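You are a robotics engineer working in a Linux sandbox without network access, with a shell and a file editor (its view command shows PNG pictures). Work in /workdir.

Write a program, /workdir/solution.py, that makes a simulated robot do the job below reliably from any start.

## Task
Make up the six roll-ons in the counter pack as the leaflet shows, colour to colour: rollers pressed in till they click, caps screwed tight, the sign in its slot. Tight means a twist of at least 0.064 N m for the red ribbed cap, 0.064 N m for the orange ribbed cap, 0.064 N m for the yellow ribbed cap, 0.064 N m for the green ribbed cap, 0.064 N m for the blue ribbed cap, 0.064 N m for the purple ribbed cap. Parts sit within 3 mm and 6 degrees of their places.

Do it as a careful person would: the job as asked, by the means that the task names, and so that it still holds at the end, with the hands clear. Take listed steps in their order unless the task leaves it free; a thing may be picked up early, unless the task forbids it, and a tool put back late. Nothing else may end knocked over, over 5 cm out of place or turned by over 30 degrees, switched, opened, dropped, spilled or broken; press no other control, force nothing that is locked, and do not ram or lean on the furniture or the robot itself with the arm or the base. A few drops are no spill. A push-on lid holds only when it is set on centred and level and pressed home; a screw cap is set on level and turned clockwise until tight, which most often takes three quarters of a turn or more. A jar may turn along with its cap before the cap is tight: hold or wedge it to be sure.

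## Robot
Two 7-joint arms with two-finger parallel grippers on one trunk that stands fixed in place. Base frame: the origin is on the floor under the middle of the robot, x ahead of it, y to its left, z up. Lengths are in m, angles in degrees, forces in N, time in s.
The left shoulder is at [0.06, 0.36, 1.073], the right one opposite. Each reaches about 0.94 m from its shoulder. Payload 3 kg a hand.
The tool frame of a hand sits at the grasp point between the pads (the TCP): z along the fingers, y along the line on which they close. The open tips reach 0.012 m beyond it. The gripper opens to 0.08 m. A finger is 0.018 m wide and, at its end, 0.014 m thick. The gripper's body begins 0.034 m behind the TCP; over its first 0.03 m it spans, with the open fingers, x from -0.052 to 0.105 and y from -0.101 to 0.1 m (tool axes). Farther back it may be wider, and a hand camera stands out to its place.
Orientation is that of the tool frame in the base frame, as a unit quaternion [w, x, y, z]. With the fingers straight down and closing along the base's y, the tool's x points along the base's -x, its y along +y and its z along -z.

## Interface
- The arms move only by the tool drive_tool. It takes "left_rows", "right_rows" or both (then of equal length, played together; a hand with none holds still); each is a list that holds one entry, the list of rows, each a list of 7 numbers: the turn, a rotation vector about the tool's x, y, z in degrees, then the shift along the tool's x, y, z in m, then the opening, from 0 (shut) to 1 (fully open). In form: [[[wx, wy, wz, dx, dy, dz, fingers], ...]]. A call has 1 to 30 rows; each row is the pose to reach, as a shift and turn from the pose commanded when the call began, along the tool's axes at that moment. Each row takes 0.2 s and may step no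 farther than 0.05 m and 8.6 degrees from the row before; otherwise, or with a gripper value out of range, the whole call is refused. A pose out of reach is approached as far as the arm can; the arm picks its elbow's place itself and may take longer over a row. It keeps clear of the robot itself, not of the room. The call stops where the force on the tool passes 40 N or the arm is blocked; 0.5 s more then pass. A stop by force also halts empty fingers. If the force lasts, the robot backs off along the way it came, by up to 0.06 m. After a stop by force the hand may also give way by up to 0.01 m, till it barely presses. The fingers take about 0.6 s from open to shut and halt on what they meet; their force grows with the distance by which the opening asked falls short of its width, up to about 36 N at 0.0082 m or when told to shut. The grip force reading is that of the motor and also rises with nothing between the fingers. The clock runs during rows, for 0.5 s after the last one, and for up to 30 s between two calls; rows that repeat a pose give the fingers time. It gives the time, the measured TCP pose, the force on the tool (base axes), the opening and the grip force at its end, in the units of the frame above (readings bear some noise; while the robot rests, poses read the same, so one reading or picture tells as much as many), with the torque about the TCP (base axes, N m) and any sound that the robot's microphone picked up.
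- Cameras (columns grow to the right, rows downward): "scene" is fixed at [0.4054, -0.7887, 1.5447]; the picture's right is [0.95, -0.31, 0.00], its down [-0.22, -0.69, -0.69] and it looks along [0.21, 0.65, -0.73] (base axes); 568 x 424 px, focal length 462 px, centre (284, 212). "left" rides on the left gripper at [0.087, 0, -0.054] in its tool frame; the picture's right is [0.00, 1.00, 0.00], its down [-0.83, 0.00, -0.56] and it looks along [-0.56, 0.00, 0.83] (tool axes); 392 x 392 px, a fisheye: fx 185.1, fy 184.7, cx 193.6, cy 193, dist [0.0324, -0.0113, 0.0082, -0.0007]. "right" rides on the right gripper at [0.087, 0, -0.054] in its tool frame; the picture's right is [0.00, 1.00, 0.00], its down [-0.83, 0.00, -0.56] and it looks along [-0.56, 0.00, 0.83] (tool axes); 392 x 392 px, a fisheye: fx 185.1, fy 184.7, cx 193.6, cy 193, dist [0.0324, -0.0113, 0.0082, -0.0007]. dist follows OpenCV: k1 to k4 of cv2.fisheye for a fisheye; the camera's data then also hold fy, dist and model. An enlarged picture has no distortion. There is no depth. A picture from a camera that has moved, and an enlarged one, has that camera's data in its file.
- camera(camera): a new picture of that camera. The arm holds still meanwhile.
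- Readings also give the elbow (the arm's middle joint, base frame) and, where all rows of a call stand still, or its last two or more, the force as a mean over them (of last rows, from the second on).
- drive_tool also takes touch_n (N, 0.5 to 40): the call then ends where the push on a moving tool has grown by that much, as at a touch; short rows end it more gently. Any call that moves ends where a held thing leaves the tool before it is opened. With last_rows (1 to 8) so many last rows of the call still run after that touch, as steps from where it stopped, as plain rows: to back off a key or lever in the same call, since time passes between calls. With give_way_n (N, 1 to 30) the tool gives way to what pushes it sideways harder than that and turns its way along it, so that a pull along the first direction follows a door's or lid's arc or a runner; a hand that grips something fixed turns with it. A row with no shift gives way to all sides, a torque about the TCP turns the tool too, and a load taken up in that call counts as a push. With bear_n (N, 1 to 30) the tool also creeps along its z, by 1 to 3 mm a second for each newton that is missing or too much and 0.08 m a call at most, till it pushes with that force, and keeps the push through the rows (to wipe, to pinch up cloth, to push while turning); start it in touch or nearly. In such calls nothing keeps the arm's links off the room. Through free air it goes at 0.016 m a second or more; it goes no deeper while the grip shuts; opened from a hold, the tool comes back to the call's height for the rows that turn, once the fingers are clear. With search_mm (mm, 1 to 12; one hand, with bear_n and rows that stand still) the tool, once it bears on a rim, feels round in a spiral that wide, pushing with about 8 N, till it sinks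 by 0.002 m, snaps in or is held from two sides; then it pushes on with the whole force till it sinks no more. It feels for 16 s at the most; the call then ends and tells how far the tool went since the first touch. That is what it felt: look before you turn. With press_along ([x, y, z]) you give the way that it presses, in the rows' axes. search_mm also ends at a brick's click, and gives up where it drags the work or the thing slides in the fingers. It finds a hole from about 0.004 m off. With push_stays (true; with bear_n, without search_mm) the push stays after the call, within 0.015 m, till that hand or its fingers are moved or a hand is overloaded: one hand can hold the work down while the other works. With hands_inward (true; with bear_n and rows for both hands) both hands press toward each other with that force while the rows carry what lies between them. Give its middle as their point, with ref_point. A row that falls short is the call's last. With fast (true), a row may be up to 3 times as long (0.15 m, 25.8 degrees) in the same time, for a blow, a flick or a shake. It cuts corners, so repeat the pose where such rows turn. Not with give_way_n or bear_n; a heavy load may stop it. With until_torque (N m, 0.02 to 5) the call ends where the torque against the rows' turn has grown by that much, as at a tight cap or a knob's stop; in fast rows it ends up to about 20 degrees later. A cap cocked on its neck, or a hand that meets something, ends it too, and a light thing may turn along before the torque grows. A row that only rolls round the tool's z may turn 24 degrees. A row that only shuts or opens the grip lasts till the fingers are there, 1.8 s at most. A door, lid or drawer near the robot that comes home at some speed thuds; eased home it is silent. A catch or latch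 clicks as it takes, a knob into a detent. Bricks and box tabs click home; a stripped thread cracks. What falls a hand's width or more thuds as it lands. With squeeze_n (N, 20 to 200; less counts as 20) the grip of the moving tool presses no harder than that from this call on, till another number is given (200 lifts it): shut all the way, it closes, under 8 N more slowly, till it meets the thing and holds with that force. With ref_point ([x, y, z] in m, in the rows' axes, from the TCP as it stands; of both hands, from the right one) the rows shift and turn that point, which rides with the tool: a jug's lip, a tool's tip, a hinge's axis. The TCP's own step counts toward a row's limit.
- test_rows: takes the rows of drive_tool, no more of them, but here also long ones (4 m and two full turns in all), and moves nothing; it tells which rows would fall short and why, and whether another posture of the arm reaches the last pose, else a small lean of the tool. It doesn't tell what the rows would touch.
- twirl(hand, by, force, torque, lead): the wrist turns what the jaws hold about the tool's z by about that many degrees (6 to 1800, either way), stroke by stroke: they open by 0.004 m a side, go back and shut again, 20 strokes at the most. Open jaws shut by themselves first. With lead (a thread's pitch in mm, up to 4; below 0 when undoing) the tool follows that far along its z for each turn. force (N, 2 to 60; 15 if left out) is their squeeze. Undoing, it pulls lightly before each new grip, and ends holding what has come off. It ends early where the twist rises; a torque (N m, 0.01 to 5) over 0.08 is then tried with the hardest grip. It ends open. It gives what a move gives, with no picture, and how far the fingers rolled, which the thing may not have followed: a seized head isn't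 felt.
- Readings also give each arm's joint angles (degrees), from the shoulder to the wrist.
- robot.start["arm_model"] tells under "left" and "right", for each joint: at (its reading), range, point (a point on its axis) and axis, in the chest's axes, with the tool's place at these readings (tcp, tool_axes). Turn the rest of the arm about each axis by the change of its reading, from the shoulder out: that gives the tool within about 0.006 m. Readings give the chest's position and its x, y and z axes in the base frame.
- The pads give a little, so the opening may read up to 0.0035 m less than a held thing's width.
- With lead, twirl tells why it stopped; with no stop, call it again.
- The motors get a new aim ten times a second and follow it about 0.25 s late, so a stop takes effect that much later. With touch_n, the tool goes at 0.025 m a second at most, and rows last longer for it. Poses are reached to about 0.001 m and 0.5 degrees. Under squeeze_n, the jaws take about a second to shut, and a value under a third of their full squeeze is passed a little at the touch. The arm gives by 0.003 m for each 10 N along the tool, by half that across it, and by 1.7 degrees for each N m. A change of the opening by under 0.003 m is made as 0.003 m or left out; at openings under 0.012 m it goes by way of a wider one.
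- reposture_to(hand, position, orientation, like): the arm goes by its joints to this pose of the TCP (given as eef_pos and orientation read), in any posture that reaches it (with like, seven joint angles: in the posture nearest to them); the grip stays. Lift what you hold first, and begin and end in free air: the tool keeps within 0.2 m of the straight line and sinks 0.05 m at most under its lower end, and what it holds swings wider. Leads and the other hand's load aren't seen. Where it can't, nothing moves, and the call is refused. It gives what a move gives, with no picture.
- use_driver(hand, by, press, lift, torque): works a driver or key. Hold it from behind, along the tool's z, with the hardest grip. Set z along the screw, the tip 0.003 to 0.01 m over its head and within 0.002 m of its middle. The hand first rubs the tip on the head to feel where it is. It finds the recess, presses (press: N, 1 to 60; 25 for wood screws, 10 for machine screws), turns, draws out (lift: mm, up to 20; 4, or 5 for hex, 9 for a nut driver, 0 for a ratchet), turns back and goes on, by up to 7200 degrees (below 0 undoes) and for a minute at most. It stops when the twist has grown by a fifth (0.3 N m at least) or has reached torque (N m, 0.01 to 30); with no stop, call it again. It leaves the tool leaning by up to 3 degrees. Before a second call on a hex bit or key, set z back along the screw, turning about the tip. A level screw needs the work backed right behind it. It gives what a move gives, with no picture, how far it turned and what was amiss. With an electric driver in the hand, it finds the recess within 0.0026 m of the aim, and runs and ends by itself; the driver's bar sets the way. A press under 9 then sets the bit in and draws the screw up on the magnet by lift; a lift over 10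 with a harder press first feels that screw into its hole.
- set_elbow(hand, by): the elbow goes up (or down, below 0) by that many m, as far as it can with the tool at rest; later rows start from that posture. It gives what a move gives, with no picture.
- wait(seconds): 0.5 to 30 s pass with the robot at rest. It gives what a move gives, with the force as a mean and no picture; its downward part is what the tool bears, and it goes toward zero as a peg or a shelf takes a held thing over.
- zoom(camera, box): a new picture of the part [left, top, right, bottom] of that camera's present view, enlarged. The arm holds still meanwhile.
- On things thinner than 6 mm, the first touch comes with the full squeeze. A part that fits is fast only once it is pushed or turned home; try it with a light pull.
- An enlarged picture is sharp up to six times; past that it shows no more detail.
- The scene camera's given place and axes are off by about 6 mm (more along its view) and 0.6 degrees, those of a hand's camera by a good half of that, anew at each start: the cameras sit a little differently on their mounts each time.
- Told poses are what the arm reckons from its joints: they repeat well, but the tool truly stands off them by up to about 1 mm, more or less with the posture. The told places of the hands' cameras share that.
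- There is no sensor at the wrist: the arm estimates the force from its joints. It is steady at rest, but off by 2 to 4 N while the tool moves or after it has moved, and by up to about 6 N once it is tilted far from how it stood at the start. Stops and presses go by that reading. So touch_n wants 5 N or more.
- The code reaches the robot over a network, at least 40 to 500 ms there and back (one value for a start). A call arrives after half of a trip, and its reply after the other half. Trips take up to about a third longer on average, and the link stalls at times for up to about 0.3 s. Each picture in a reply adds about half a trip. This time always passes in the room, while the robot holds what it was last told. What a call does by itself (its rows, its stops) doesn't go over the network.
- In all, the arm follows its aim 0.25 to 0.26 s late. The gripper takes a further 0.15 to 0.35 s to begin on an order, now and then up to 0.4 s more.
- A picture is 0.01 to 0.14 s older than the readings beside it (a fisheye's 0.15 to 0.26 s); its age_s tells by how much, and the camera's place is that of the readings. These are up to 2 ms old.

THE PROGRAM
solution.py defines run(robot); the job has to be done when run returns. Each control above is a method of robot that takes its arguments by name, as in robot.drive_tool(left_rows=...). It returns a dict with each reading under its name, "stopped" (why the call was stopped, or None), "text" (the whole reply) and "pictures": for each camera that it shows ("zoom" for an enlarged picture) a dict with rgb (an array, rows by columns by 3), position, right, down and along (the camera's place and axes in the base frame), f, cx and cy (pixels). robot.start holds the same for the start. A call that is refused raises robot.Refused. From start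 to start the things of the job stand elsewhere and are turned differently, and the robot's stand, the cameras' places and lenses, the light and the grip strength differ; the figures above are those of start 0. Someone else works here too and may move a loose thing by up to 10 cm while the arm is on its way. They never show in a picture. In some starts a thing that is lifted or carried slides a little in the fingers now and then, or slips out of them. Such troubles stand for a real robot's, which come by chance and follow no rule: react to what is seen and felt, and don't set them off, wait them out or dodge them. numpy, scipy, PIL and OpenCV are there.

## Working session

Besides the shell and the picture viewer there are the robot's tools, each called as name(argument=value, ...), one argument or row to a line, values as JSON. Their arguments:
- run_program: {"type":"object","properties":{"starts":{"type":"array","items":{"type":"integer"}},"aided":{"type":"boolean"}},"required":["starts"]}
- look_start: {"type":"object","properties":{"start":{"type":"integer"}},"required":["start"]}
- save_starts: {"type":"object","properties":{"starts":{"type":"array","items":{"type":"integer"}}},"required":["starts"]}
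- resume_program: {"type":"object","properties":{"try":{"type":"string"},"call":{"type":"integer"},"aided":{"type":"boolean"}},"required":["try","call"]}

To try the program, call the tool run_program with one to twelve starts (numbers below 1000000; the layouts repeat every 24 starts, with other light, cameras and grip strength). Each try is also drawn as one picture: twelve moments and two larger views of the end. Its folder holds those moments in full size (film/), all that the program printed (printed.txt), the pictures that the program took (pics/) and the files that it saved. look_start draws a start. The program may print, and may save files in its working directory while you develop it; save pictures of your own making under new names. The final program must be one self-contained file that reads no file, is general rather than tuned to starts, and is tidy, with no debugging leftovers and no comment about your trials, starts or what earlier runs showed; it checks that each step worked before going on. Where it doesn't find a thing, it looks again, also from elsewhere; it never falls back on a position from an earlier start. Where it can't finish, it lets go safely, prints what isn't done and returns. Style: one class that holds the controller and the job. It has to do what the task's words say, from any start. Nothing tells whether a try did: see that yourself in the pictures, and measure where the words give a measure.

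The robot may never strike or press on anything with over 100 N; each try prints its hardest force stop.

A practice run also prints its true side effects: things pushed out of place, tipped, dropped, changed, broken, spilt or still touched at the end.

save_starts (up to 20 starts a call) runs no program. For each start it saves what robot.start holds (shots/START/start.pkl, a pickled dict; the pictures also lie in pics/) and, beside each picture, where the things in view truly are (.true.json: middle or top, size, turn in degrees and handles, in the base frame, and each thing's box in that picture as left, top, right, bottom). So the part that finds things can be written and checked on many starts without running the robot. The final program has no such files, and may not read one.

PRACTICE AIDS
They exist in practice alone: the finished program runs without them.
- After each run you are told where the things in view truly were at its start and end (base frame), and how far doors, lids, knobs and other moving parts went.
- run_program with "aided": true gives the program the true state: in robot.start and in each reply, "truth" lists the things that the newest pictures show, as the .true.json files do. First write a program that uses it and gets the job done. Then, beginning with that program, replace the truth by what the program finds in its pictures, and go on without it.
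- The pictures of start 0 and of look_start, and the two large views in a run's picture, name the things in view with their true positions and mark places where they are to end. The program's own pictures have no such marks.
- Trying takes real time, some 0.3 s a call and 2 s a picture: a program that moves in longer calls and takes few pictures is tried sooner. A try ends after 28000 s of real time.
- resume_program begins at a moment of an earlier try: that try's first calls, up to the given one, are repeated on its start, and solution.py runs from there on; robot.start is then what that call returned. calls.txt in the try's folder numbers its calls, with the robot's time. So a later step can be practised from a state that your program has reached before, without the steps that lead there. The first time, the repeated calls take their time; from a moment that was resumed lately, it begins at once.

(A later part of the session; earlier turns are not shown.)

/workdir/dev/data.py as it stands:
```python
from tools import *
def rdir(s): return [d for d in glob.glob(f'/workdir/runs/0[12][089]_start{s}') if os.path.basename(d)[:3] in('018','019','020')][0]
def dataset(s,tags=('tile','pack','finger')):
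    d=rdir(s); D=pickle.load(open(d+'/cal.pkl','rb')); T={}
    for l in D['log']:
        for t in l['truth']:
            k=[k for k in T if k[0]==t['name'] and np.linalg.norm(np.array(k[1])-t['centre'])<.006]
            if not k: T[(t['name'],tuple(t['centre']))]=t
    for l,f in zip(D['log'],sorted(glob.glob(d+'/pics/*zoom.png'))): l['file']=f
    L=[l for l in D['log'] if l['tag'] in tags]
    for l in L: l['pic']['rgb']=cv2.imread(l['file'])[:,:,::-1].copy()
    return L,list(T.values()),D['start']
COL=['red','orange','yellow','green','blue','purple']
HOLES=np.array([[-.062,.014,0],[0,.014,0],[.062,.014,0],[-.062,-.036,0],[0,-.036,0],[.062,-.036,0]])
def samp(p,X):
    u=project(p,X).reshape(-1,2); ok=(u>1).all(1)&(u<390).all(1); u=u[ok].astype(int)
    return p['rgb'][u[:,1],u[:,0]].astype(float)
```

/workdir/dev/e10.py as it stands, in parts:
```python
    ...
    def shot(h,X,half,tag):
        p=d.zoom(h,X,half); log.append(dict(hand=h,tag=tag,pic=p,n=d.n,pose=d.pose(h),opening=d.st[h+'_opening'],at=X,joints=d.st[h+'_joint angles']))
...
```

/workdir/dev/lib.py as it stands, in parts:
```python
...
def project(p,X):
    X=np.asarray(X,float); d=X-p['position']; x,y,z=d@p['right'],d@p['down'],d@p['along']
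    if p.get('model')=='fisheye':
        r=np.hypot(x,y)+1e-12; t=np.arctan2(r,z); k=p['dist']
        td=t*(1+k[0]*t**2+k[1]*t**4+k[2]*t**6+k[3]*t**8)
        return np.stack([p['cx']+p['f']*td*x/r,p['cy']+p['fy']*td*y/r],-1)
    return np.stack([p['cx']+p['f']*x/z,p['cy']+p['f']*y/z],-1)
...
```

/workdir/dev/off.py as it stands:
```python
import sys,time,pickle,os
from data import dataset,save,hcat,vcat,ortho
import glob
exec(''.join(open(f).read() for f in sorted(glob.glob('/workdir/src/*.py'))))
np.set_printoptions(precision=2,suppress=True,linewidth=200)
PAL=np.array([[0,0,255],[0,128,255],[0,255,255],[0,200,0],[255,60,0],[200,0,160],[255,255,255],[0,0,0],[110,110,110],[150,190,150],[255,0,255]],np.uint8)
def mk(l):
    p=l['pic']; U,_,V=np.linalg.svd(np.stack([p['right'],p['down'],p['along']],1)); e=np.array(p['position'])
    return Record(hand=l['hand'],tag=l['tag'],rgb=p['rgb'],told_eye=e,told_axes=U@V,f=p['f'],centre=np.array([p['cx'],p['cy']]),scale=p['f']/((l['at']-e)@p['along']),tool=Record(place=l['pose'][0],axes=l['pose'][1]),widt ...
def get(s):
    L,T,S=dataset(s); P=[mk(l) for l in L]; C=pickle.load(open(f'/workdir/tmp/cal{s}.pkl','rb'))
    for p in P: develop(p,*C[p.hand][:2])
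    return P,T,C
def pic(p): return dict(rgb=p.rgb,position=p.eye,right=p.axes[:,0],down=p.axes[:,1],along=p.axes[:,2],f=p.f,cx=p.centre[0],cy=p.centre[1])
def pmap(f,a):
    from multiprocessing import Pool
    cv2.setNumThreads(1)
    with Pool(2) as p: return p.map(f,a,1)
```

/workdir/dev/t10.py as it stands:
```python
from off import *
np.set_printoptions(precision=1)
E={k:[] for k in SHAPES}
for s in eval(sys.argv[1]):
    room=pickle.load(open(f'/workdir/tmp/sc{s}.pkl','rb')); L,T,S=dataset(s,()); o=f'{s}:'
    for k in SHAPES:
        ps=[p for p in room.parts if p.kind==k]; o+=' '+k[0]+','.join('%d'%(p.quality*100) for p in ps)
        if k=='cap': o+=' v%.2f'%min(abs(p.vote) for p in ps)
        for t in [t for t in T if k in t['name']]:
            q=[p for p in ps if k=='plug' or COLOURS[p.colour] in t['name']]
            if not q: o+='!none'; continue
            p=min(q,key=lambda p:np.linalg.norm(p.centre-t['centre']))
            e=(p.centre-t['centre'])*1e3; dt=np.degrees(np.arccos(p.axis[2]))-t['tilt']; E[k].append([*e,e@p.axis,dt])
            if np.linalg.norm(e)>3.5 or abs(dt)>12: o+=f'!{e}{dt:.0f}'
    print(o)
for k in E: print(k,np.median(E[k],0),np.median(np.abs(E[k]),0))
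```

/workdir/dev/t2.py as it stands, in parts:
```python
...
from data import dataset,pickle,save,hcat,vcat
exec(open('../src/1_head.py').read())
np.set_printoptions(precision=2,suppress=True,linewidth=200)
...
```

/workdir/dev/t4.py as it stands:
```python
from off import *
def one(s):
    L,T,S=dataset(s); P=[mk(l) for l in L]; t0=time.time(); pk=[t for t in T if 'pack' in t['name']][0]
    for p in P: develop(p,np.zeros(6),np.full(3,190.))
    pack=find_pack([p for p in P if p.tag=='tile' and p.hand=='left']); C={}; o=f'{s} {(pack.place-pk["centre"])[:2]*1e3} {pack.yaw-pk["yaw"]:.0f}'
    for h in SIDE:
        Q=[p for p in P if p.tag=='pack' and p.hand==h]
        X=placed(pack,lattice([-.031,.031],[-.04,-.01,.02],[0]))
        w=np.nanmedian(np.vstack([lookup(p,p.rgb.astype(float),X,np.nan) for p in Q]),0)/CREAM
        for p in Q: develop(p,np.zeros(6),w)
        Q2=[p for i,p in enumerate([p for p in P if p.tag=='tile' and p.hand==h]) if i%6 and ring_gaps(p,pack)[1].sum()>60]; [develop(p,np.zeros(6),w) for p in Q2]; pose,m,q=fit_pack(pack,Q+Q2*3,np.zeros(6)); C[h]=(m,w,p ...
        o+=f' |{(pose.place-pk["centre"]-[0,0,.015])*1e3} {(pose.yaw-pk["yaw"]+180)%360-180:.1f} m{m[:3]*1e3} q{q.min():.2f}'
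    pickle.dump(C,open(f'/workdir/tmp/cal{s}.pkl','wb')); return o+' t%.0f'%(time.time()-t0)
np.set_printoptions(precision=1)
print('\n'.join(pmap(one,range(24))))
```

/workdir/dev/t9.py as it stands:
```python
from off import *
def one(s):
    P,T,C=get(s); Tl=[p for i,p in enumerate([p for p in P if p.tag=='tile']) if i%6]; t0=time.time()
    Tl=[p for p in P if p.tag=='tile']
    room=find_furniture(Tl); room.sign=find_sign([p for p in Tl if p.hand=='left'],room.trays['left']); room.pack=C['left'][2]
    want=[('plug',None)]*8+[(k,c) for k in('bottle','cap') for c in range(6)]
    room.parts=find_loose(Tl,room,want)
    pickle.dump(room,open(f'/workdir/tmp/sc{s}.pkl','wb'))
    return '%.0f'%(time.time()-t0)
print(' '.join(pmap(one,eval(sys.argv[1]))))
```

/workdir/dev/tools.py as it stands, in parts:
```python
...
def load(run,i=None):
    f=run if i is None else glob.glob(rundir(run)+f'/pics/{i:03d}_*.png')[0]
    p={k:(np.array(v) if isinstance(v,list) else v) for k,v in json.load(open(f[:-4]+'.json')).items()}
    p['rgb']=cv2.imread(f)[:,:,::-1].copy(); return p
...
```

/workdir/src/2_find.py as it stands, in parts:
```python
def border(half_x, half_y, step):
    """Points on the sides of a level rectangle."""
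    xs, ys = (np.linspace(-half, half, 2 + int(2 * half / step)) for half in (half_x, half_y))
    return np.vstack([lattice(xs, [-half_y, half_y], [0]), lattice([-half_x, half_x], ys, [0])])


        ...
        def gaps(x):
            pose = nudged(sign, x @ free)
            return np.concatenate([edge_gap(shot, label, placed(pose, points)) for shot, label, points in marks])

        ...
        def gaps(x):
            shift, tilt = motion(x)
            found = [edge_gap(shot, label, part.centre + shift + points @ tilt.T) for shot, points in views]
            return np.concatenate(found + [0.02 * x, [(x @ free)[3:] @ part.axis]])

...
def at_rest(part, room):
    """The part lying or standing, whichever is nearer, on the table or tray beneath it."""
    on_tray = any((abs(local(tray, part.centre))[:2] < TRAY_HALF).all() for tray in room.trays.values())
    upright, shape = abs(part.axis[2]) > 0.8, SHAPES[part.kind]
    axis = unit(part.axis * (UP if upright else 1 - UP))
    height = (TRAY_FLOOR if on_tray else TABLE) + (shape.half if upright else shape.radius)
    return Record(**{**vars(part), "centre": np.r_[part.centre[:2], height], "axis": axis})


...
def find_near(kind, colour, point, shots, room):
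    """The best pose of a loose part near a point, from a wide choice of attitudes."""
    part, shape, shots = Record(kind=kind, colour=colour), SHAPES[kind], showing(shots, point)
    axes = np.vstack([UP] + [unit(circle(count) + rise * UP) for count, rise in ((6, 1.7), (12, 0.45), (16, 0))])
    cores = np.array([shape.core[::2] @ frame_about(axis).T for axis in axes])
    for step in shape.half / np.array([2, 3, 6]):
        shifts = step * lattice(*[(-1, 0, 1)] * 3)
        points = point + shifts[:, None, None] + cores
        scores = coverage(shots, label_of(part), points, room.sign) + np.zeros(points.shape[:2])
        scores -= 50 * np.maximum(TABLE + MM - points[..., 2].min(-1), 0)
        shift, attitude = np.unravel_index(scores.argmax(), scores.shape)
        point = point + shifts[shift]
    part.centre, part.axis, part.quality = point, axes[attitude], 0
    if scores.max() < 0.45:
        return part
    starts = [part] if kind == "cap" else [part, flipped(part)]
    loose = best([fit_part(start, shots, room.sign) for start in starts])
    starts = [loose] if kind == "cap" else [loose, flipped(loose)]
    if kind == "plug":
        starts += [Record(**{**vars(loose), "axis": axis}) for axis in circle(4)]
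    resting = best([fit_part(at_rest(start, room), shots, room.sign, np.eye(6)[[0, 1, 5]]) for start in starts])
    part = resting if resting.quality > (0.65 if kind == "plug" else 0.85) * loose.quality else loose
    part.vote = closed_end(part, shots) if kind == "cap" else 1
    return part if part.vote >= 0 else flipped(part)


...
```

View /workdir/tmp/a.png

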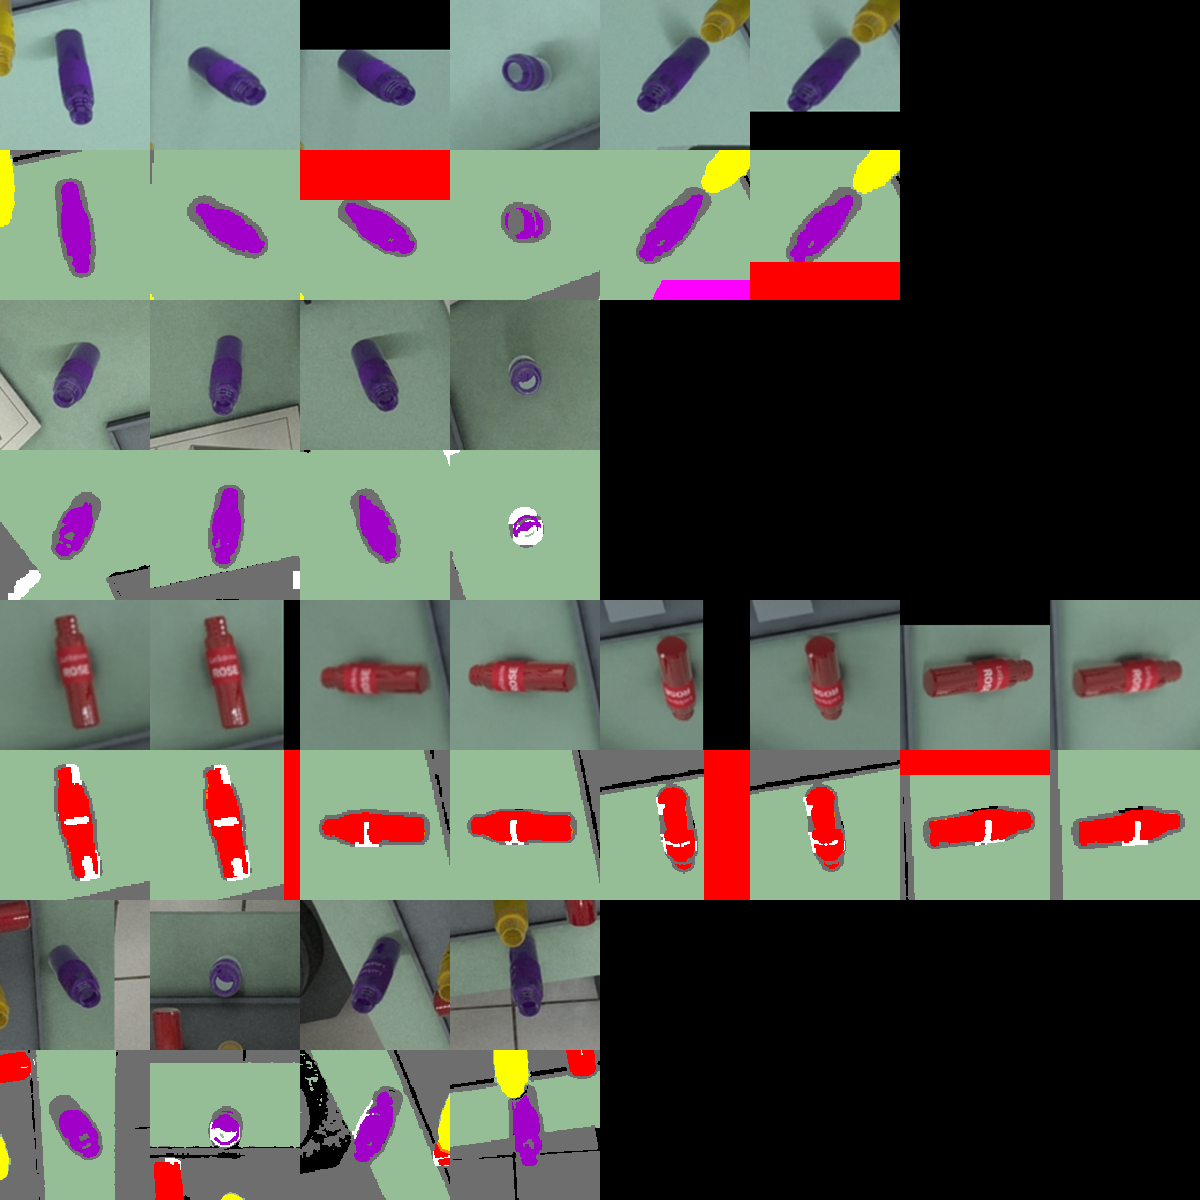

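```bash
cd /workdir; python3 - <<'E'
s=open('src/1_head.py').read()
i=s.index('def edge_gap(');j=s.index('def settle(')
s=s[:i]+'''def disc(radius):
    return cv2.getStructuringElement(cv2.MORPH_ELLIPSE, (2 * int(radius) + 1,) * 2)


def filled(mask):
    contours = cv2.findContours(mask.astype(np.uint8), cv2.RETR_EXTERNAL, cv2.CHAIN_APPROX_SIMPLE)[0]
    return cv2.drawContours(np.zeros(mask.shape, np.uint8), [c for c in contours if cv2.contourArea(c) > 20], -1, 1, -1)


def patches(shot, label):
    """The patches that bear a label, each out to where its colour is half way to that of its background."""
    span = np.clip(1.5 * MM * shot.scale, 3, 8)
    own = (shot.labels == label).astype(np.uint8)
    core = filled(cv2.morphologyEx(own, cv2.MORPH_CLOSE, disc(1 if label == WHITE else span)))
    near, rgb = cv2.dilate(core, disc(span)), shot.rgb.astype(np.float32)

    def mean_colour(mask):
        total = cv2.GaussianBlur(np.dstack([rgb * mask[..., None], mask]), (0, 0), span)
        return total[..., :3] / (total[..., 3:] + 1e-6)

    outside = mean_colour(1 - near)
    contrast = mean_colour(own) - outside
    share = ((rgb - outside) * contrast).sum(-1) / ((contrast ** 2).sum(-1) + 1)
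    fringe = (near > 0) & (share > (0.33 if label == WHITE else 0.5)) & (shot.labels != UNSEEN)
    return filled(cv2.morphologyEx(fringe | cv2.erode(core, disc(1)), cv2.MORPH_OPEN, disc(1)))


def edge_gap(shot, label, points):
    """How far (m) points seem to lie outside the patches that bear a label."""
    if label not in shot.gaps:
        shot.gaps[label] = cv2.GaussianBlur(signed_distance(patches(shot, label)), (0, 0), 0.8)
    pixel, depth = project(shot, points)
    return map_coordinates(shot.gaps[label], pixel.T[::-1] - 0.5, order=1, mode="nearest") * depth / shot.f


'''+s[j:]
open('src/1_head.py','w').write(s)
s=open('src/2_find.py').read()
s=s.replace('''        starts += [Record(**{**vars(loose), "axis": axis}) for axis in circle(4)]
''','''        starts += [Record(**{**vars(loose), "axis": axis}) for axis in circle(4)]
    if kind == "bottle":
        starts = [start for start in starts if start.axis[2] > -0.8]
''')
open('src/2_find.py','w').write(s)
E
cd dev; sed -i 's/np.arccos(p.axis\[2\])/np.arccos(np.clip(p.axis[2],-1,1))/' t10.py
export OMP_NUM_THREADS=1 OPENBLAS_NUM_THREADS=1; python3 t4.py | cut -c1-170 | head -30; python3 t9.py 'range(24)' && python3 t10.py 'range(24)'
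```

```text
0 [ 0.6 -3.1] 1 |[ 0.5 -0.7 -0. ] 0.1 m[ 2.9 -1.4  5.2] q0.58 |[ 0.5 -1.3  0.3] 0.1 m[-1.2  1.6  2.6] q0.90 t9
1 [-5.3  7. ] 0 |[-0.8  0.4  0.2] -0.1 m[-4.6 -2.6 -0.3] q0.33 |[-0.1  1.5  1.1] -0.1 m[-0.1 -2.3 -8.8] q0.11 t10
2 [ 0.9 -0.2] 1 |[-0.7  0.1  2.2] -0.3 m[ 4.1 -2.  -1.8] q0.29 |[-0.9  0.4  0.9] -0.3 m[ 1.2  2.5 -0.5] q0.22 t10
3 [-0.1 -3.6] -1 |[-0.2 -0.7 -0.2] -0.1 m[-2.9  0.2  3.4] q0.33 |[ 1.5 -1.1  0.6] -0.1 m[ 0.7 -0.5 -5.5] q0.15 t9
4 [-2.4  2. ] 1 |[-0.4  0.2  0. ] 0.0 m[-4.8 -2.2 -1.7] q0.99 |[-0.1  0.4  1. ] 0.2 m[-1.1 -1.5  5.2] q0.86 t10
5 [0.9 1.1] -0 |[-0.2 -0.7  0.9] -0.4 m[ 1.9  1.1 -6.8] q0.21 |[-0.8 -0.4  0.2] -0.4 m[ 0.1  1.5 -2.5] q0.47 t8
6 [5.6 2.8] 0 |[-0.1 -0.6 -0. ] -0.6 m[ 4.4 -3.5 -4.2] q0.63 |[ 1.  -1.2 -0.5] -0.6 m[ 0.1 -1.   2.6] q0.17 t9
7 [-1.2  2.6] -0 |[-0.9  0.  -0.7] -0.1 m[-0.1 -2.1 -2. ] q0.24 |[-1.1  0.1  0.5] 0.3 m[ 1.5 -1.5 -8.2] q0.12 t9
8 [0.2 2.1] -1 |[0.5 1.  0.9] 0.1 m[-1.2  1.4 -3.2] q0.33 |[-1.1  0.4  1.8] 0.1 m[-0.9  1.2  6.3] q0.22 t9
9 [-0.8  0.4] -0 |[-0.4 -0.5  0.3] -0.4 m[-0.6  3.3 -2.8] q0.78 |[-0.4  0.7  0.6] -0.3 m[-1.  -3.3  0.7] q0.22 t9
10 [ 0.8 -1. ] 1 |[ 0.8 -0.7  0.4] -0.2 m[ 1.9 -4.2 -0.2] q0.11 |[1.  0.6 0.7] 0.1 m[-6.3 -0.2 -5.4] q0.16 t9
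11 [0.8 0.8] 0 |[ 0.4 -0.   0.1] 0.6 m[ 0.4 -2.7  0.2] q1.00 |[ 1.1 -0.2 -0.7] 0.4 m[-1.7 -3.8  0.5] q0.90 t9
12 [0.  1.3] -0 |[-0.7 -1.   1.4] -0.3 m[-0.1 -0.2 -7.6] q0.42 |[-0.4 -0.2  0.5] -0.1 m[1.5 3.9 0.5] q0.29 t9
13 [12.9 -6.7] 0 |[-0.1 -1.1 -0. ] -0.1 m[-5.3 -0.2  1.8] q0.26 |[ 0.2 -0.7 -0.6] -0.4 m[ 3.1  1.1 -2.7] q0.24 t8
14 [-1.4 -2.6] -0 |[-0.4 -0.2 -0.6] -0.3 m[ 2.1 -0.4  4.4] q0.39 |[-0.7  0.1 -1.6] 0.1 m[-2.7 -1.6  4.8] q0.33 t8
15 [1.9 2.4] 0 |[ 0.5 -0.3 -0. ] 0.3 m[ 3.5 -1.8 -6.8] q0.28 |[ 1.1  0.1 -1.3] 0.5 m[-0.2 -4.4  2.5] q0.36 t9
16 [3.4 5.2] 1 |[ 0.4  0.7 -1.3] -0.0 m[ 3.5  0.2 -3. ] q0.85 |[ 1.1 -0.5  2.3] -0.6 m[-2.4  1.5  2.9] q0.33 t8
17 [-1.4  0.8] 0 |[-0.4  1.  -0.3] 0.1 m[-0.7 -4.6 -6. ] q0.34 |[0.8 0.2 1.3] 0.4 m[ 1.3  1.1 -4.6] q0.33 t9
18 [2.4 1.7] -0 |[-0.2 -0.   0.9] -0.4 m[ 1.9  4.6 -3.4] q0.76 |[0.4 0.2 0. ] -0.4 m[ 1.6  0.2 -0.6] q0.31 t10
19 [-1.1 -0.2] -0 |[-0.9 -0.2 -0.1] 0.3 m[-2.8 -1.1  0.1] q0.52 |[-0.7 -0.  -1.5] 0.2 m[0.2 1.8 4.6] q0.21 t9
20 [ 1.3 -1.2] 1 |[ 0.7  0.5 -0.4] 0.4 m[-1.3  1.5  1.1] q0.43 |[-0.   1.2  0.4] 0.5 m[ 2.3  0.3 -0.5] q0.41 t9
21 [-1.4 -4.4] -0 |[ 0.5 -0.6  0.2] 0.4 m[-1.9  3.7  6.7] q1.00 |[ 0.6  0.6 -0.1] 0.6 m[ 2.5 -2.9 -2.7] q1.00 t8
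22 [-2.   2.8] -0 |[ 0.3  0.3 -0.3] -0.5 m[-2.9  2.7 -3.4] q0.53 |[ 0.1  0.3 -0.4] -0.3 m[ 2.3  2.5 -0.3] q0.35 t9
23 [-0.2 -1.2] -0 |[-0.  -1.3 -0.3] -0.3 m[ 0.4 -2.9  2.8] q0.12 |[-0.3 -0.8  0. ] -0.2 m[ 0.5 -0.4  1.9] q0.26 t9
21 20 19 20 20 23 18 18 21 22 19 21 21 21 17 20 20 23 20 20 22 17 19 23
0: b85,81,74,74,66,65 p72,65,64,63,58,55 c92,90,86,81,75,72 v0.12
1: b82,74,73,66,59,55 p55,51,50,49,47,46 c74,64,64,62,62,57 v0.09
2: b82,79,75,62,62,45 p62,58,58,52,49,45 c77,73,72,70,68,61 v0.00
3: b83,76,72,71,56,53 p71,63,62,60,55,55 c84,78,74,69,59,55 v0.17
4: b85,84,80,80,70,49 p79,75,64,60,57,49 c86,85,83,78,77,73 v0.03
5: b84,78,69,68,65,63 p77,65,57,52,44,42 c88,82,73,72,60,56 v0.12
6: b84,78,78,74,73,65 p73,68,62,62,59,54 c91,86,83,83,82,63 v0.07
7: b74,72,71,68,66,64 p69,66,64,60,56,53 c73,73,71,71,58,57 v0.03
8: b75,73,66,64,59,57 p61,55,45,37,37,33![-1.7  0.3  3.4]90![-0.5  0.2  3.4]90 c84,72,68,64,56,49 v0.06
9: b84,82,76,66,62,56 p76,75,62,57,57,46 c75,74,71,65,64,61 v0.00
10: b89,85,81,69,64,53 p67,64,64,63,62,61 c79,78,77,73,71,70 v0.03
11: b83,82,81,80,58,58 p66,56,56,56,51,51 c80,74,72,69,69,68 v0.00
12: b84,75,71,66,59,57 p66,65,51,42,41,36 c84,78,66,58,57,52 v0.05
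13: b75,75,67,66,62,46![-0.3 -0.2  4. ]3![-1.6  1.3  3.5]-1 p56,56,55,53,52,39![-0.5 -0.8 -1.8]-43 c68,67,66,64,64,61 v0.13
14: b74,65,62,59,57,56 p64,59,56,51,47,43 c82,77,75,75,74,63 v0.00![-0.2  0.7 -3.8]-0![ 0.7 -0.1 -3.8]-1
15: b84,80,72,69,66,53 p73,72,63,56,50,46 c86,81,79,77,67,58 v0.09![ 1.4  1.1 -3.2]3
16: b86,76,74,68,67,61 p41,41,37,35,35,32![ 1.2 -0.5  3.4]-90 c54,52,51,51,46,44 v0.03![ 2.5 -1.   3.3]1![3.4 2.8 0.5]0
17: b87,80,73,72,66,62 p63,49,45,44,43,43 c85,74,64,58,58,57 v0.27
18: b77,76,76,74,57,53 p78,77,71,70,67,49 c91,87,84,79,73,69 v0.03
19: b87,79,74,73,66,60 p66,55,55,54,53,48 c88,82,78,64,57,50 v0.07![-0.7  0.6 -3.4]-2
20: b87,78,76,74,68,66 p77,73,71,70,64,62 c92,87,85,84,82,77 v0.02
21: b85,84,83,76,72,70 p77,71,70,70,63,62 c87,87,85,79,78,71 v0.01
22: b85,81,77,67,64,50 p72,71,54,50,44,44 c79,77,70,66,61,50 v0.15
23: b75,73,71,69,68,61 p66,57,45,44,43,42 c78,75,74,71,57,53 v0.12
bottle [0.2 0.1 0.  0.  0. ] [0.4 0.5 0.  0.  0. ]
plug [ 0.1 -0.1  0.2 -0.8  0. ] [0.7 0.6 0.2 0.8 0. ]
cap [ 0.2 -0.3 -0.5 -0.3  0. ] [0.5 0.7 0.5 0.7 0. ]
```

```bash
cd /workdir
cat > src/3_plan.py <<'E'


def shoulder(hand):
    return SHOULDER * [1, SIDE[hand], 1]


def wrist(hand, pose):
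    fingers = pose.axes[:, 2]
    back = pose.place - WRIST_BEHIND * fingers
    inward = shoulder(hand) - back
    return back + WRIST_ASIDE * unit(inward - (inward @ fingers) * fingers)


def heading(vector):
    return np.degrees(np.arctan2(vector[1], vector[0]))


def wrapped(degrees):
    return (degrees + 180) % 360 - 180


def easy_yaw(hand, pose):
    """The tool's yaw at which the last joint stands in the middle of its range."""
    return heading(pose.place - shoulder(hand)) - 45 * SIDE[hand]


def attitude(hand, pose):
    """The tool's lean (a rotation vector) and its yaw, counted so that the wrist can turn from one to another."""
    fingers = pose.axes[:, 2]
    hinge = np.cross(-UP, fingers)
    lean = hinge * np.arctan2(np.linalg.norm(hinge), -fingers[2]) / (np.linalg.norm(hinge) + 1e-12)
    yaw = heading(Rotation.from_rotvec(-lean).apply(-pose.axes[:, 0]))
    return lean, easy_yaw(hand, pose) + wrapped(yaw - easy_yaw(hand, pose))


def ease(hand, pose):
    """How easily the arm takes a pose: 1 with room to spare, below 0 if it cannot."""
    spare = ARM_LENGTH - np.linalg.norm(wrist(hand, pose) - shoulder(hand))
    if spare < 0:
        return -1
    twist = abs(attitude(hand, pose)[1] - easy_yaw(hand, pose))
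    return min(spare / 0.04, (WRIST_RANGE - twist) / 30, 1)


def shifted(pose, shift):
    return Record(place=pose.place + shift, axes=pose.axes)


def box_skin(middle, half, step):
    points = lattice(*[np.linspace(-size, size, 2 + int(2 * size / step)) for size in half])
    return middle + points[(abs(points) > np.array(half) - 1e-6).any(1)]


def skin(part):
    return SHAPES[part.kind].skin[::2] @ frame_about(part.axis).T + part.centre


def seated(pack, kind, hole):
    """A part as it sits in the finished pack."""
    centre = placed(pack, HOLES[hole]) + (SEAT[kind] - PACK_TOP) * UP
    return Record(kind=kind, colour=None if kind == "plug" else hole, centre=centre, axis=UP)


def tray_skin(tray, hand):
    rims = [border(*(TRAY_HALF - inset), 4 * MM) + height * UP
            for inset, height in ((0, TRAY_RIM), (4 * MM, TRAY_RIM), (0, TRAY_FLOOR - 2 * MM))]
    fittings = [box_skin([x, 0, (top + TRAY_FLOOR) / 2], [half_x, half_y, (top - TRAY_FLOOR) / 2], 6 * MM)
                for x, half_x, half_y, top in FITTINGS[hand]]
    return placed(tray, np.vstack(rims + fittings))


def obstacles(room, *left_out):
    """Points on everything that stands on the table, but for the things left out."""
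    slope = np.array([[np.cos(np.radians(LEAFLET_SLOPE)), 0, np.sin(np.radians(LEAFLET_SLOPE))], [0, 1, 0]])
    sheet = lattice(np.arange(0, 0.33, 0.012), np.linspace(-LEAFLET_HALF, LEAFLET_HALF, 36)) @ slope
    things = [(room.leaflet, placed(room.leaflet, sheet))]
    things += [(tray, tray_skin(tray, hand)) for hand, tray in room.trays.items()]
    things += [(room.pack, placed(room.pack, box_skin(-PACK_HALF[2] * UP, PACK_HALF, 7 * MM)))]
    things += [(room.pack, skin(seated(room.pack, kind, hole))) for kind, hole in room.done]
    things += [(part, skin(part)) for part in room.parts]
    if room.sign:
        things.append((room.sign, placed(room.sign, box_skin(0, SIGN_HALF, 6 * MM))))
    return np.vstack([points for thing, points in things if not any(thing is other for other in left_out)])


def box_distance(points, half):
    beyond = abs(points) - half
    return np.linalg.norm(np.maximum(beyond, 0), axis=-1) + np.minimum(beyond.max(-1), 0)


def floor_under(room, points):
    on_tray = [(abs(local(tray, points))[..., :2] < TRAY_HALF).all(-1) for tray in room.trays.values()]
    return np.where(np.any(on_tray, 0), TRAY_FLOOR, TABLE)


def headroom(room, pose, width):
    """Height of the hand's lowest corner above the table or tray beneath it."""
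    corners = placed(pose, hand_corners(width))
    return (corners[..., 2] - floor_under(room, corners)).min()


def clearance(hand, pose, width, points):
    """Distance of the hand and its wrist from the nearest of the points, up to 3 cm."""
    middles, halves, axes = hand_boxes(width)
    near = local(pose, points)
    near = near[(abs(near - [0.025, 0, -0.1]) < [0.115, 0.135, 0.145]).all(1)]
    from_hand = box_distance((near - middles[:, None]) @ axes, halves[:, None]).min(initial=0.03)
    return min(from_hand, np.linalg.norm(points - wrist(hand, pose), axis=1).min() - WRIST_RADIUS)


def in_hand(pose, part):
    """The part in the tool's frame, as the closing fingers centre and align it."""
    axis = part.axis @ pose.axes
    axis = unit(axis * ([0, 1, 0] if abs(axis[1]) > 0.7 else [1, 0, 1]))
    return Record(kind=part.kind, colour=part.colour, centre=local(pose, part.centre) * [1, 0, 1], axis=axis)


def in_room(pose, held):
    return Record(kind=held.kind, colour=held.colour, centre=placed(pose, held.centre), axis=pose.axes @ held.axis)


def upright_pitch(held):
    """The tool's pitch at which a held part stands upright."""
    return np.degrees(np.arctan2(-held.axis[0], -held.axis[2]))


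def carrying(held, axes, centre):
    """The tool's pose, with these axes, that brings a held part's middle to a place."""
    return Record(place=centre - axes @ held.centre, axes=axes)


def grasp_aims(part):
    """(way, merit, axes, point between the pads) of the ways to take a part, whatever is around it.

    "direct" holds it from above, ready to go in; "hand over" holds its lower end crosswise
    for the other hand to take; "fetch" is any hold that will move it to a better place.
    """
    lean = np.degrees(np.arccos(np.clip(part.axis[2], -1, 1)))
    along = heading(part.axis)
    if lean < 40:
        tilt = turn("z", along) @ turn("y", lean) @ turn("z", -along)
        for yaw, pitch in lattice(np.arange(0, 360, 15) + along, (0, -12, 12, -24, 24, -36, 36, -48, 48, -60)):
            way = "direct" if abs(pitch) <= (24 if part.kind == "bottle" else 0) else "fetch"
            for rise in GRIP_ABOVE[part.kind]:
                yield way, -abs(pitch) / 15, tilt @ tool_axes(yaw, pitch), part.centre + rise * part.axis
        return
    for roll in (0, -10, 10):
        axes = tool_axes(along, lean - 90, roll)
        yield "hand over", -abs(roll) / 15, axes, part.centre - GRIP_BELOW[part.kind] * part.axis
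    middle = part.centre + (2 * MM if part.kind == "plug" else 0) * part.axis
    for quarter, skew, pitch, roll in lattice(range(4), (0, -15, 15), range(-50, 21, 10), (0, -12, 12)):
        axes = tool_axes(along + 90 * quarter + skew, pitch, roll)
        merit = -abs(pitch) / 30 - abs(skew) / 15 - abs(roll) / 15 - quarter % 2
        for shift in (0, -5 * MM, 5 * MM):
            yield "fetch", merit - abs(shift) / 0.008, axes, middle + shift * unit(axes[:, 0] * (1 - UP))


def grasps(hand, part, room, ways):
    """The grasps of a part that the hand can make in these ways, best first."""
    points, own = obstacles(room, part), skin(part)
    points = points[np.linalg.norm(points - part.centre, axis=1) < 0.35]
    aims = [(way, merit + min(ease(hand, Record(place=point, axes=axes)), 1), axes, point)
            for way, merit, axes, point in grasp_aims(part) if way in ways]
    found = []
    for way, merit, axes, point in sorted(aims, key=lambda aim: -aim[1]):
        if len(found) > 5 and merit < found[5].merit:
            break
        span = 2 * abs((own - point) @ axes[:, 1]).max()
        for gap, rise in ((6 * MM, 0), (3.5 * MM, 0), (3.5 * MM, 3 * MM)):
            pose, width = Record(place=point, axes=axes), min(span + 2 * gap, FULL_OPENING)
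            raised = max(2 * MM - headroom(room, pose, width), 0) + rise
            pose = shifted(pose, raised * UP)
            if way == "fetch" and raised:
                pose = shifted(pose, -0.4 * raised * axes[:, 2] * (1 - UP))
            if raised * -axes[2, 2] > 9.6 * MM or ease(hand, pose) < 0.1 or clearance(hand, pose, width, own) < MM:
                continue
            room_left = min(clearance(hand, pose, width, points), 6 * MM)
            if room_left > 1.5 * MM:
                penalty = (6 * MM - room_left) / (1.5 * MM) + (gap < 6 * MM) / 2 + (rise > 0) / 2
                found.append(Record(hand=hand, way=way, pose=pose, width=width, held=in_hand(pose, part),
                                    merit=merit - penalty))
                found.sort(key=lambda grasp: -grasp.merit)
    return found


def settings(hand, held, centre, pitch, room, points, width):
    """The poses, best first, from which the hand can set a held part at a place with this pitch."""
    found = []
    for yaw in range(0, 360, 10):
        pose = carrying(held, tool_axes(yaw, pitch), centre)
        merit = ease(hand, pose)
        if merit > 0.2 and headroom(room, pose, width) > MM:
            room_left = clearance(hand, pose, width, points)
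            if room_left > 2 * MM:
                found.append((merit + min(room_left, 0.012) / 0.006, pose))
    return [pose for _, pose in sorted(found, key=lambda entry: -entry[0])]


def pack_shift(room):
    """The short, free slide after which the left hand reaches all of the pack, and the right hand most of it."""
    shifts = lattice(np.arange(-0.24, 0.061, 0.01), np.arange(-0.16, 0.161, 0.01), [0])
    spots = placed(room.pack, np.vstack([HOLES, SLOT])) + shifts[:, None]
    far = {hand: np.linalg.norm((spots - shoulder(hand))[..., :2], axis=-1) - UPRIGHT_REACH for hand in SIDE}
    cost = (np.linalg.norm(shifts, axis=1) + 30 * np.maximum(far["left"], 0).max(1)
            + 3 * np.maximum(far["right"][:, :6], 0).max(1))
    corners = placed(room.pack, lattice((-1, 1), (-1, 1), [0]) * PACK_HALF)
    cost[corners[:, 0].min() + shifts[:, 0] < room.front + 0.005] += 9
    points = obstacles(room, room.pack)
    points = local(room.pack, points[points[:, 2] < PACK_TOP])[:, :2]
    needed = np.minimum(box_distance(points, PACK_HALF[:2]) - MM, 0.012)
    for shift in shifts[np.argsort(cost)]:
        steps = (shift @ room.pack.axes)[:2] * np.linspace(0, 1, 15)[1:, None, None]
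        if (box_distance(points - steps, PACK_HALF[:2]) > needed).all():
            return shift
E
python3 - <<'E'
s=open('/workdir/src/1_head.py').read()
s=s.replace('''# Plan views of the table''','''SEAT = {"bottle": 0.778, "plug": 0.8125, "cap": 0.814}  # Height of the middle in the finished pack.
GRIP_ABOVE = {"bottle": (0.014, 0.019), "plug": (0.0105,), "cap": (0.015,)}  # TCP from the middle, upright.
GRIP_BELOW = {"bottle": 0.012, "plug": 0.012, "cap": 0.008}  # The same crosswise, to hand over.

# The arms.
SHOULDER = np.array([0.06, 0.36, 1.073])
ARM_LENGTH, WRIST_BEHIND, WRIST_ASIDE, WRIST_RADIUS, WRIST_RANGE = 0.719, 0.207, 0.088, 0.075, 148
UPRIGHT_REACH, FULL_OPENING = 0.775, 0.08

# Plan views of the table''')
open('/workdir/src/1_head.py','w').write(s)
s=open('/workdir/src/2_find.py').read()
s=s.replace('''    on_tray = any((abs(local(tray, part.centre))[:2] < TRAY_HALF).all() for tray in room.trays.values())
''','').replace("(TRAY_FLOOR if on_tray else TABLE) + (shape","floor_under(room, part.centre) + (shape")
open('/workdir/src/2_find.py','w').write(s)
E
cd dev; cat > t14.py <<'E'
from off import *
def one(s):
    room=pickle.load(open(f'/workdir/tmp/sc{s}.pkl','rb')); room.done=[]; t0=time.time()
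    sh=pack_shift(room); room.pack=level_pose(*(room.pack.place+sh)[:2],room.pack.yaw,PACK_TOP)
    sp=placed(room.pack,np.vstack([HOLES,SLOT]))
    o=f'{s}: sh{sh[:2]} L%.3f R%.3f '%tuple(np.linalg.norm((sp-shoulder(h))[:6+(h=="left"),:2],axis=1).max() for h in SIDE)
    for k in SHAPES:
        o+=' '+k[0]+':'
        while True:
            ps=[p for p in room.parts if p.kind==k]; got=None
            for ways in (('direct','hand over'),('fetch',)):
                for p in ps:
                    g=[g for h in SIDE for g in grasps(h,p,room,ways)[:1]]
                    if g: got=(p,max(g,key=lambda g:g.merit)); break
                if got: break
            if not got: break
            p,g=got; room.parts=[q for q in room.parts if q is not p]
            o+=(g.way[0].upper() if g.hand=='left' else g.way[0])+('' if g.merit>-.5 else '(%.1f)'%g.merit)
        for p in ps: o+=f' NONE{COLOURS[p.colour or 0]}{np.round(p.centre*1e3)}{p.axis}'
    return o+' t%.0f'%(time.time()-t0)
print('\n'.join(pmap(one,eval(sys.argv[1]))))
E
export OMP_NUM_THREADS=1 OPENBLAS_NUM_THREADS=1; python3 t14.py 'range(24)'
```

```text
0: sh[-0.03  0.02] L0.772 R0.741  b:DDDDFF(-4.7) p:hhh(-1.8)f(-1.0)f(-2.1)f c:hhh(-1.9)ff(-0.6)f t11
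1: sh[-0.14 -0.06] L0.707 R0.814  b:DDDHD NONEred[912. 488. 772.][0. 0. 1.] p:hff(-0.6)f(-3.6)f(-0.6) NONEred[ 908. -247.  747.][-1.   -0.01  0.  ] c:h(-2.3)Hhhf(-5.9)f t14
2: sh[-0.05 -0.04] L0.735 R0.772  b:DDDDHF(-3.2) p:hhf(-2.8)f(-1.1)fF(-2.5) c:hff(-2.3)f(-1.3)fF(-1.8) t15
3: sh[-0.08 -0.01] L0.703 R0.786  b:DD(-1.0)DDF(-5.1) NONEyellow[867. 417. 778.][-0.49 -0.05  0.87] p:f(-0.6)f(-2.4)f(-1.5)f(-1.2)f(-3.8)F(-4.4) c:hhhf(-0.9)ff t25
4: sh[-0.14 -0.01] L0.724 R0.778  b:DDDDDH p:hhhHh(-0.8)f(-3.0) c:hhh(-0.6)hFf(-1.9) t7
5: sh[-0.02 -0.06] L0.706 R0.773  b:DDHHD NONEgreen[890. 392. 750.][ 0.96 -0.27  0.  ] p:ff(-1.8)f(-1.6)f(-3.7)F NONEred[643. -31. 747.][ 0.8  -0.59  0.  ] c:h(-0.5)hhH(-0.8)f(-2.3)F(-2.9) t16
6: sh[-0.13 -0.07] L0.773 R0.793  b:DDDHDD p:fff(-5.4)ff(-7.1)f c:hff(-2.1)f(-0.5)f(-3.4)f(-1.9) t13
7: sh[-0.07 -0.03] L0.746 R0.775  b:DDDDHF p:h(-1.1)hfff(-0.6)f(-0.7) c:hhhffF t7
8: sh[-0.07 -0.01] L0.713 R0.774  b:DDD(-0.6)HDF(-3.7) p:hhhfF(-0.8) NONEred[ 661. -120.  753.][ 0.05 -1.    0.  ] c:hhffF(-2.4)f(-1.0) t17
9: sh[-0.11 -0.09] L0.752 R0.812  b:D(-0.6)DDDDH p:hhf(-0.6)fF(-1.6) NONEred[861. -25. 747.][0.36 0.93 0.  ] c:hh(-3.1)ff(-2.7)f(-0.6)F(-1.8) t9
10: sh[-0.16 -0.08] L0.767 R0.773  b:DDDDHD p:hffff(-2.7)f(-2.8) c:hhhf(-3.7)ff(-0.6) t10
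11: sh[-0.07 -0.09] L0.675 R0.799  b:DDD(-1.5)DF(-5.2) NONEyellow[862. 452. 772.][0. 0. 1.] p:hHf(-0.8)F(-2.6)F(-1.7)f(-5.8) c:hhhhHf(-1.3) t21
12: sh[-0.14 -0.07] L0.700 R0.780  b:DDHD(-3.6)DD p:hff(-2.3)f(-6.2)f(-0.6)f(-2.3) c:hh(-0.7)HH(-3.3)fh t9
13: sh[0. 0.] L0.775 R0.699  b:D(-0.6)DDDH NONEpurple[838. 218. 781.][-0.44  0.01  0.9 ] p:hh(-0.7)hf(-2.3)f(-0.7)f(-3.2) c:hh(-2.2)hhff(-1.3) t15
14: sh[-0.03 -0.02] L0.699 R0.787  b:DDDDF NONEgreen[845. 462. 778.][-0.53  0.03  0.85] p:hh(-1.5)f(-2.8)f(-0.8)f(-2.5)F(-4.5) c:h(-1.1)h(-1.6)hHf(-1.6)f(-1.0) t24
15: sh[-0.11 -0.11] L0.749 R0.807  b:DDDDDF p:hff(-1.0)f(-0.9)f(-2.7) NONEred[ 648. -173.  753.][ 0.8 -0.6  0. ] c:hhh(-0.5)f(-3.2)f(-2.2)F(-5.6) t22
16: sh[-0.05 -0.02] L0.668 R0.777  b:DHDDHH p:ddhdh(-2.4)f(-4.7) c:hh(-1.9)HhF(-2.0)f(-1.6) t9
17: sh[-0.16 -0.12] L0.676 R0.802  b:DDDD(-1.6)DD p:f(-1.5)f(-4.9)FF(-2.3)F(-3.1)F(-0.7) c:hhhf(-1.4)F(-5.6)f(-2.1) t22
18: sh[-0.08 -0.02] L0.779 R0.790  b:DDHHF(-5.9) NONEblue[907. 236. 772.][0. 0. 1.] p:hhff(-0.6)f(-0.9)F(-6.1) c:hh(-0.7)hh(-2.8)f(-1.2)f t12
19: sh[-0.01  0.02] L0.773 R0.869  b:DDH(-0.8)DDH p:HHHfF(-3.1)f c:h(-2.5)hHHfF t7
20: sh[-0.04  0.  ] L0.772 R0.767  b:DDDDDF p:hh(-0.7)ff(-3.8)f(-1.5)f c:hhh(-2.1)f(-3.0)f(-2.6)f(-3.8) t13
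21: sh[-0.04 -0.04] L0.723 R0.775  b:DDDDDD p:hhff(-2.1)ff c:h(-0.7)hhhff(-0.6) t8
22: sh[-0.08 -0.01] L0.685 R0.818  b:DDDDF NONEred[871. 553. 750.][1.   0.03 0.  ] p:hhHHf(-1.6)f(-3.1) c:hhhf(-0.6)f(-1.9)f(-1.9) t11
23: sh[-0.07 -0.01] L0.758 R0.772  b:DDDDD(-0.6)F p:ff(-0.6)f(-1.7)F(-3.4)f(-1.3)f(-0.6) c:hhhH(-2.0)f(-1.6)F(-0.6) t16
```

```bash
cd /workdir/dev; cat > t15.py <<'E'
from off import *
ims=[]
for s,x,y in eval(sys.argv[1]):
    room=pickle.load(open(f'/workdir/tmp/sc{s}.pkl','rb')); room.done=[]
    c=np.array([x,y])*1e-3; k=float(sys.argv[2]); im=np.full((320,320,3),255,np.uint8)
    def px(P): return np.c_[160-(P[:,1]-c[1])*k,160-(P[:,0]-c[0])*k].astype(int)
    P=obstacles(room,*room.parts)
    for u,z in zip(px(P),P[:,2]):
        if z<.9: cv2.circle(im,tuple(map(int,u)),1,(0,0,0) if z>.78 else (150,150,150),-1)
    for p in room.parts:
        for u in px(skin(p)): cv2.circle(im,tuple(map(int,u)),1,tuple(map(int,PAL[p.colour])) if p.colour is not None else (255,0,255),-1)
    for h in SIDE: cv2.circle(im,tuple(map(int,px(shoulder(h)[None])[0])),int(.8*k),(0,160,0),1)
    cv2.putText(im,str(s),(2,14),0,.5,(0,0,255)); cv2.rectangle(im,(0,0),(319,319),(0,0,0)); ims.append(im)
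while len(ims)%4: ims.append(ims[0]*0)
cv2.imwrite('/workdir/tmp/a.png',np.vstack([np.hstack(ims[i:i+4]) for i in range(0,len(ims),4)]))
E
python3 t15.py '[(1,912,488),(3,867,417),(5,890,392),(11,862,452),(13,838,218),(14,845,462),(18,907,236),(22,871,553),(1,908,-247),(5,643,-31),(8,661,-120),(9,861,-25),(15,648,-173),(17,700,-250),(6,700,-300),(3,700,-300)]' 1000
```

```text
(no output)
```

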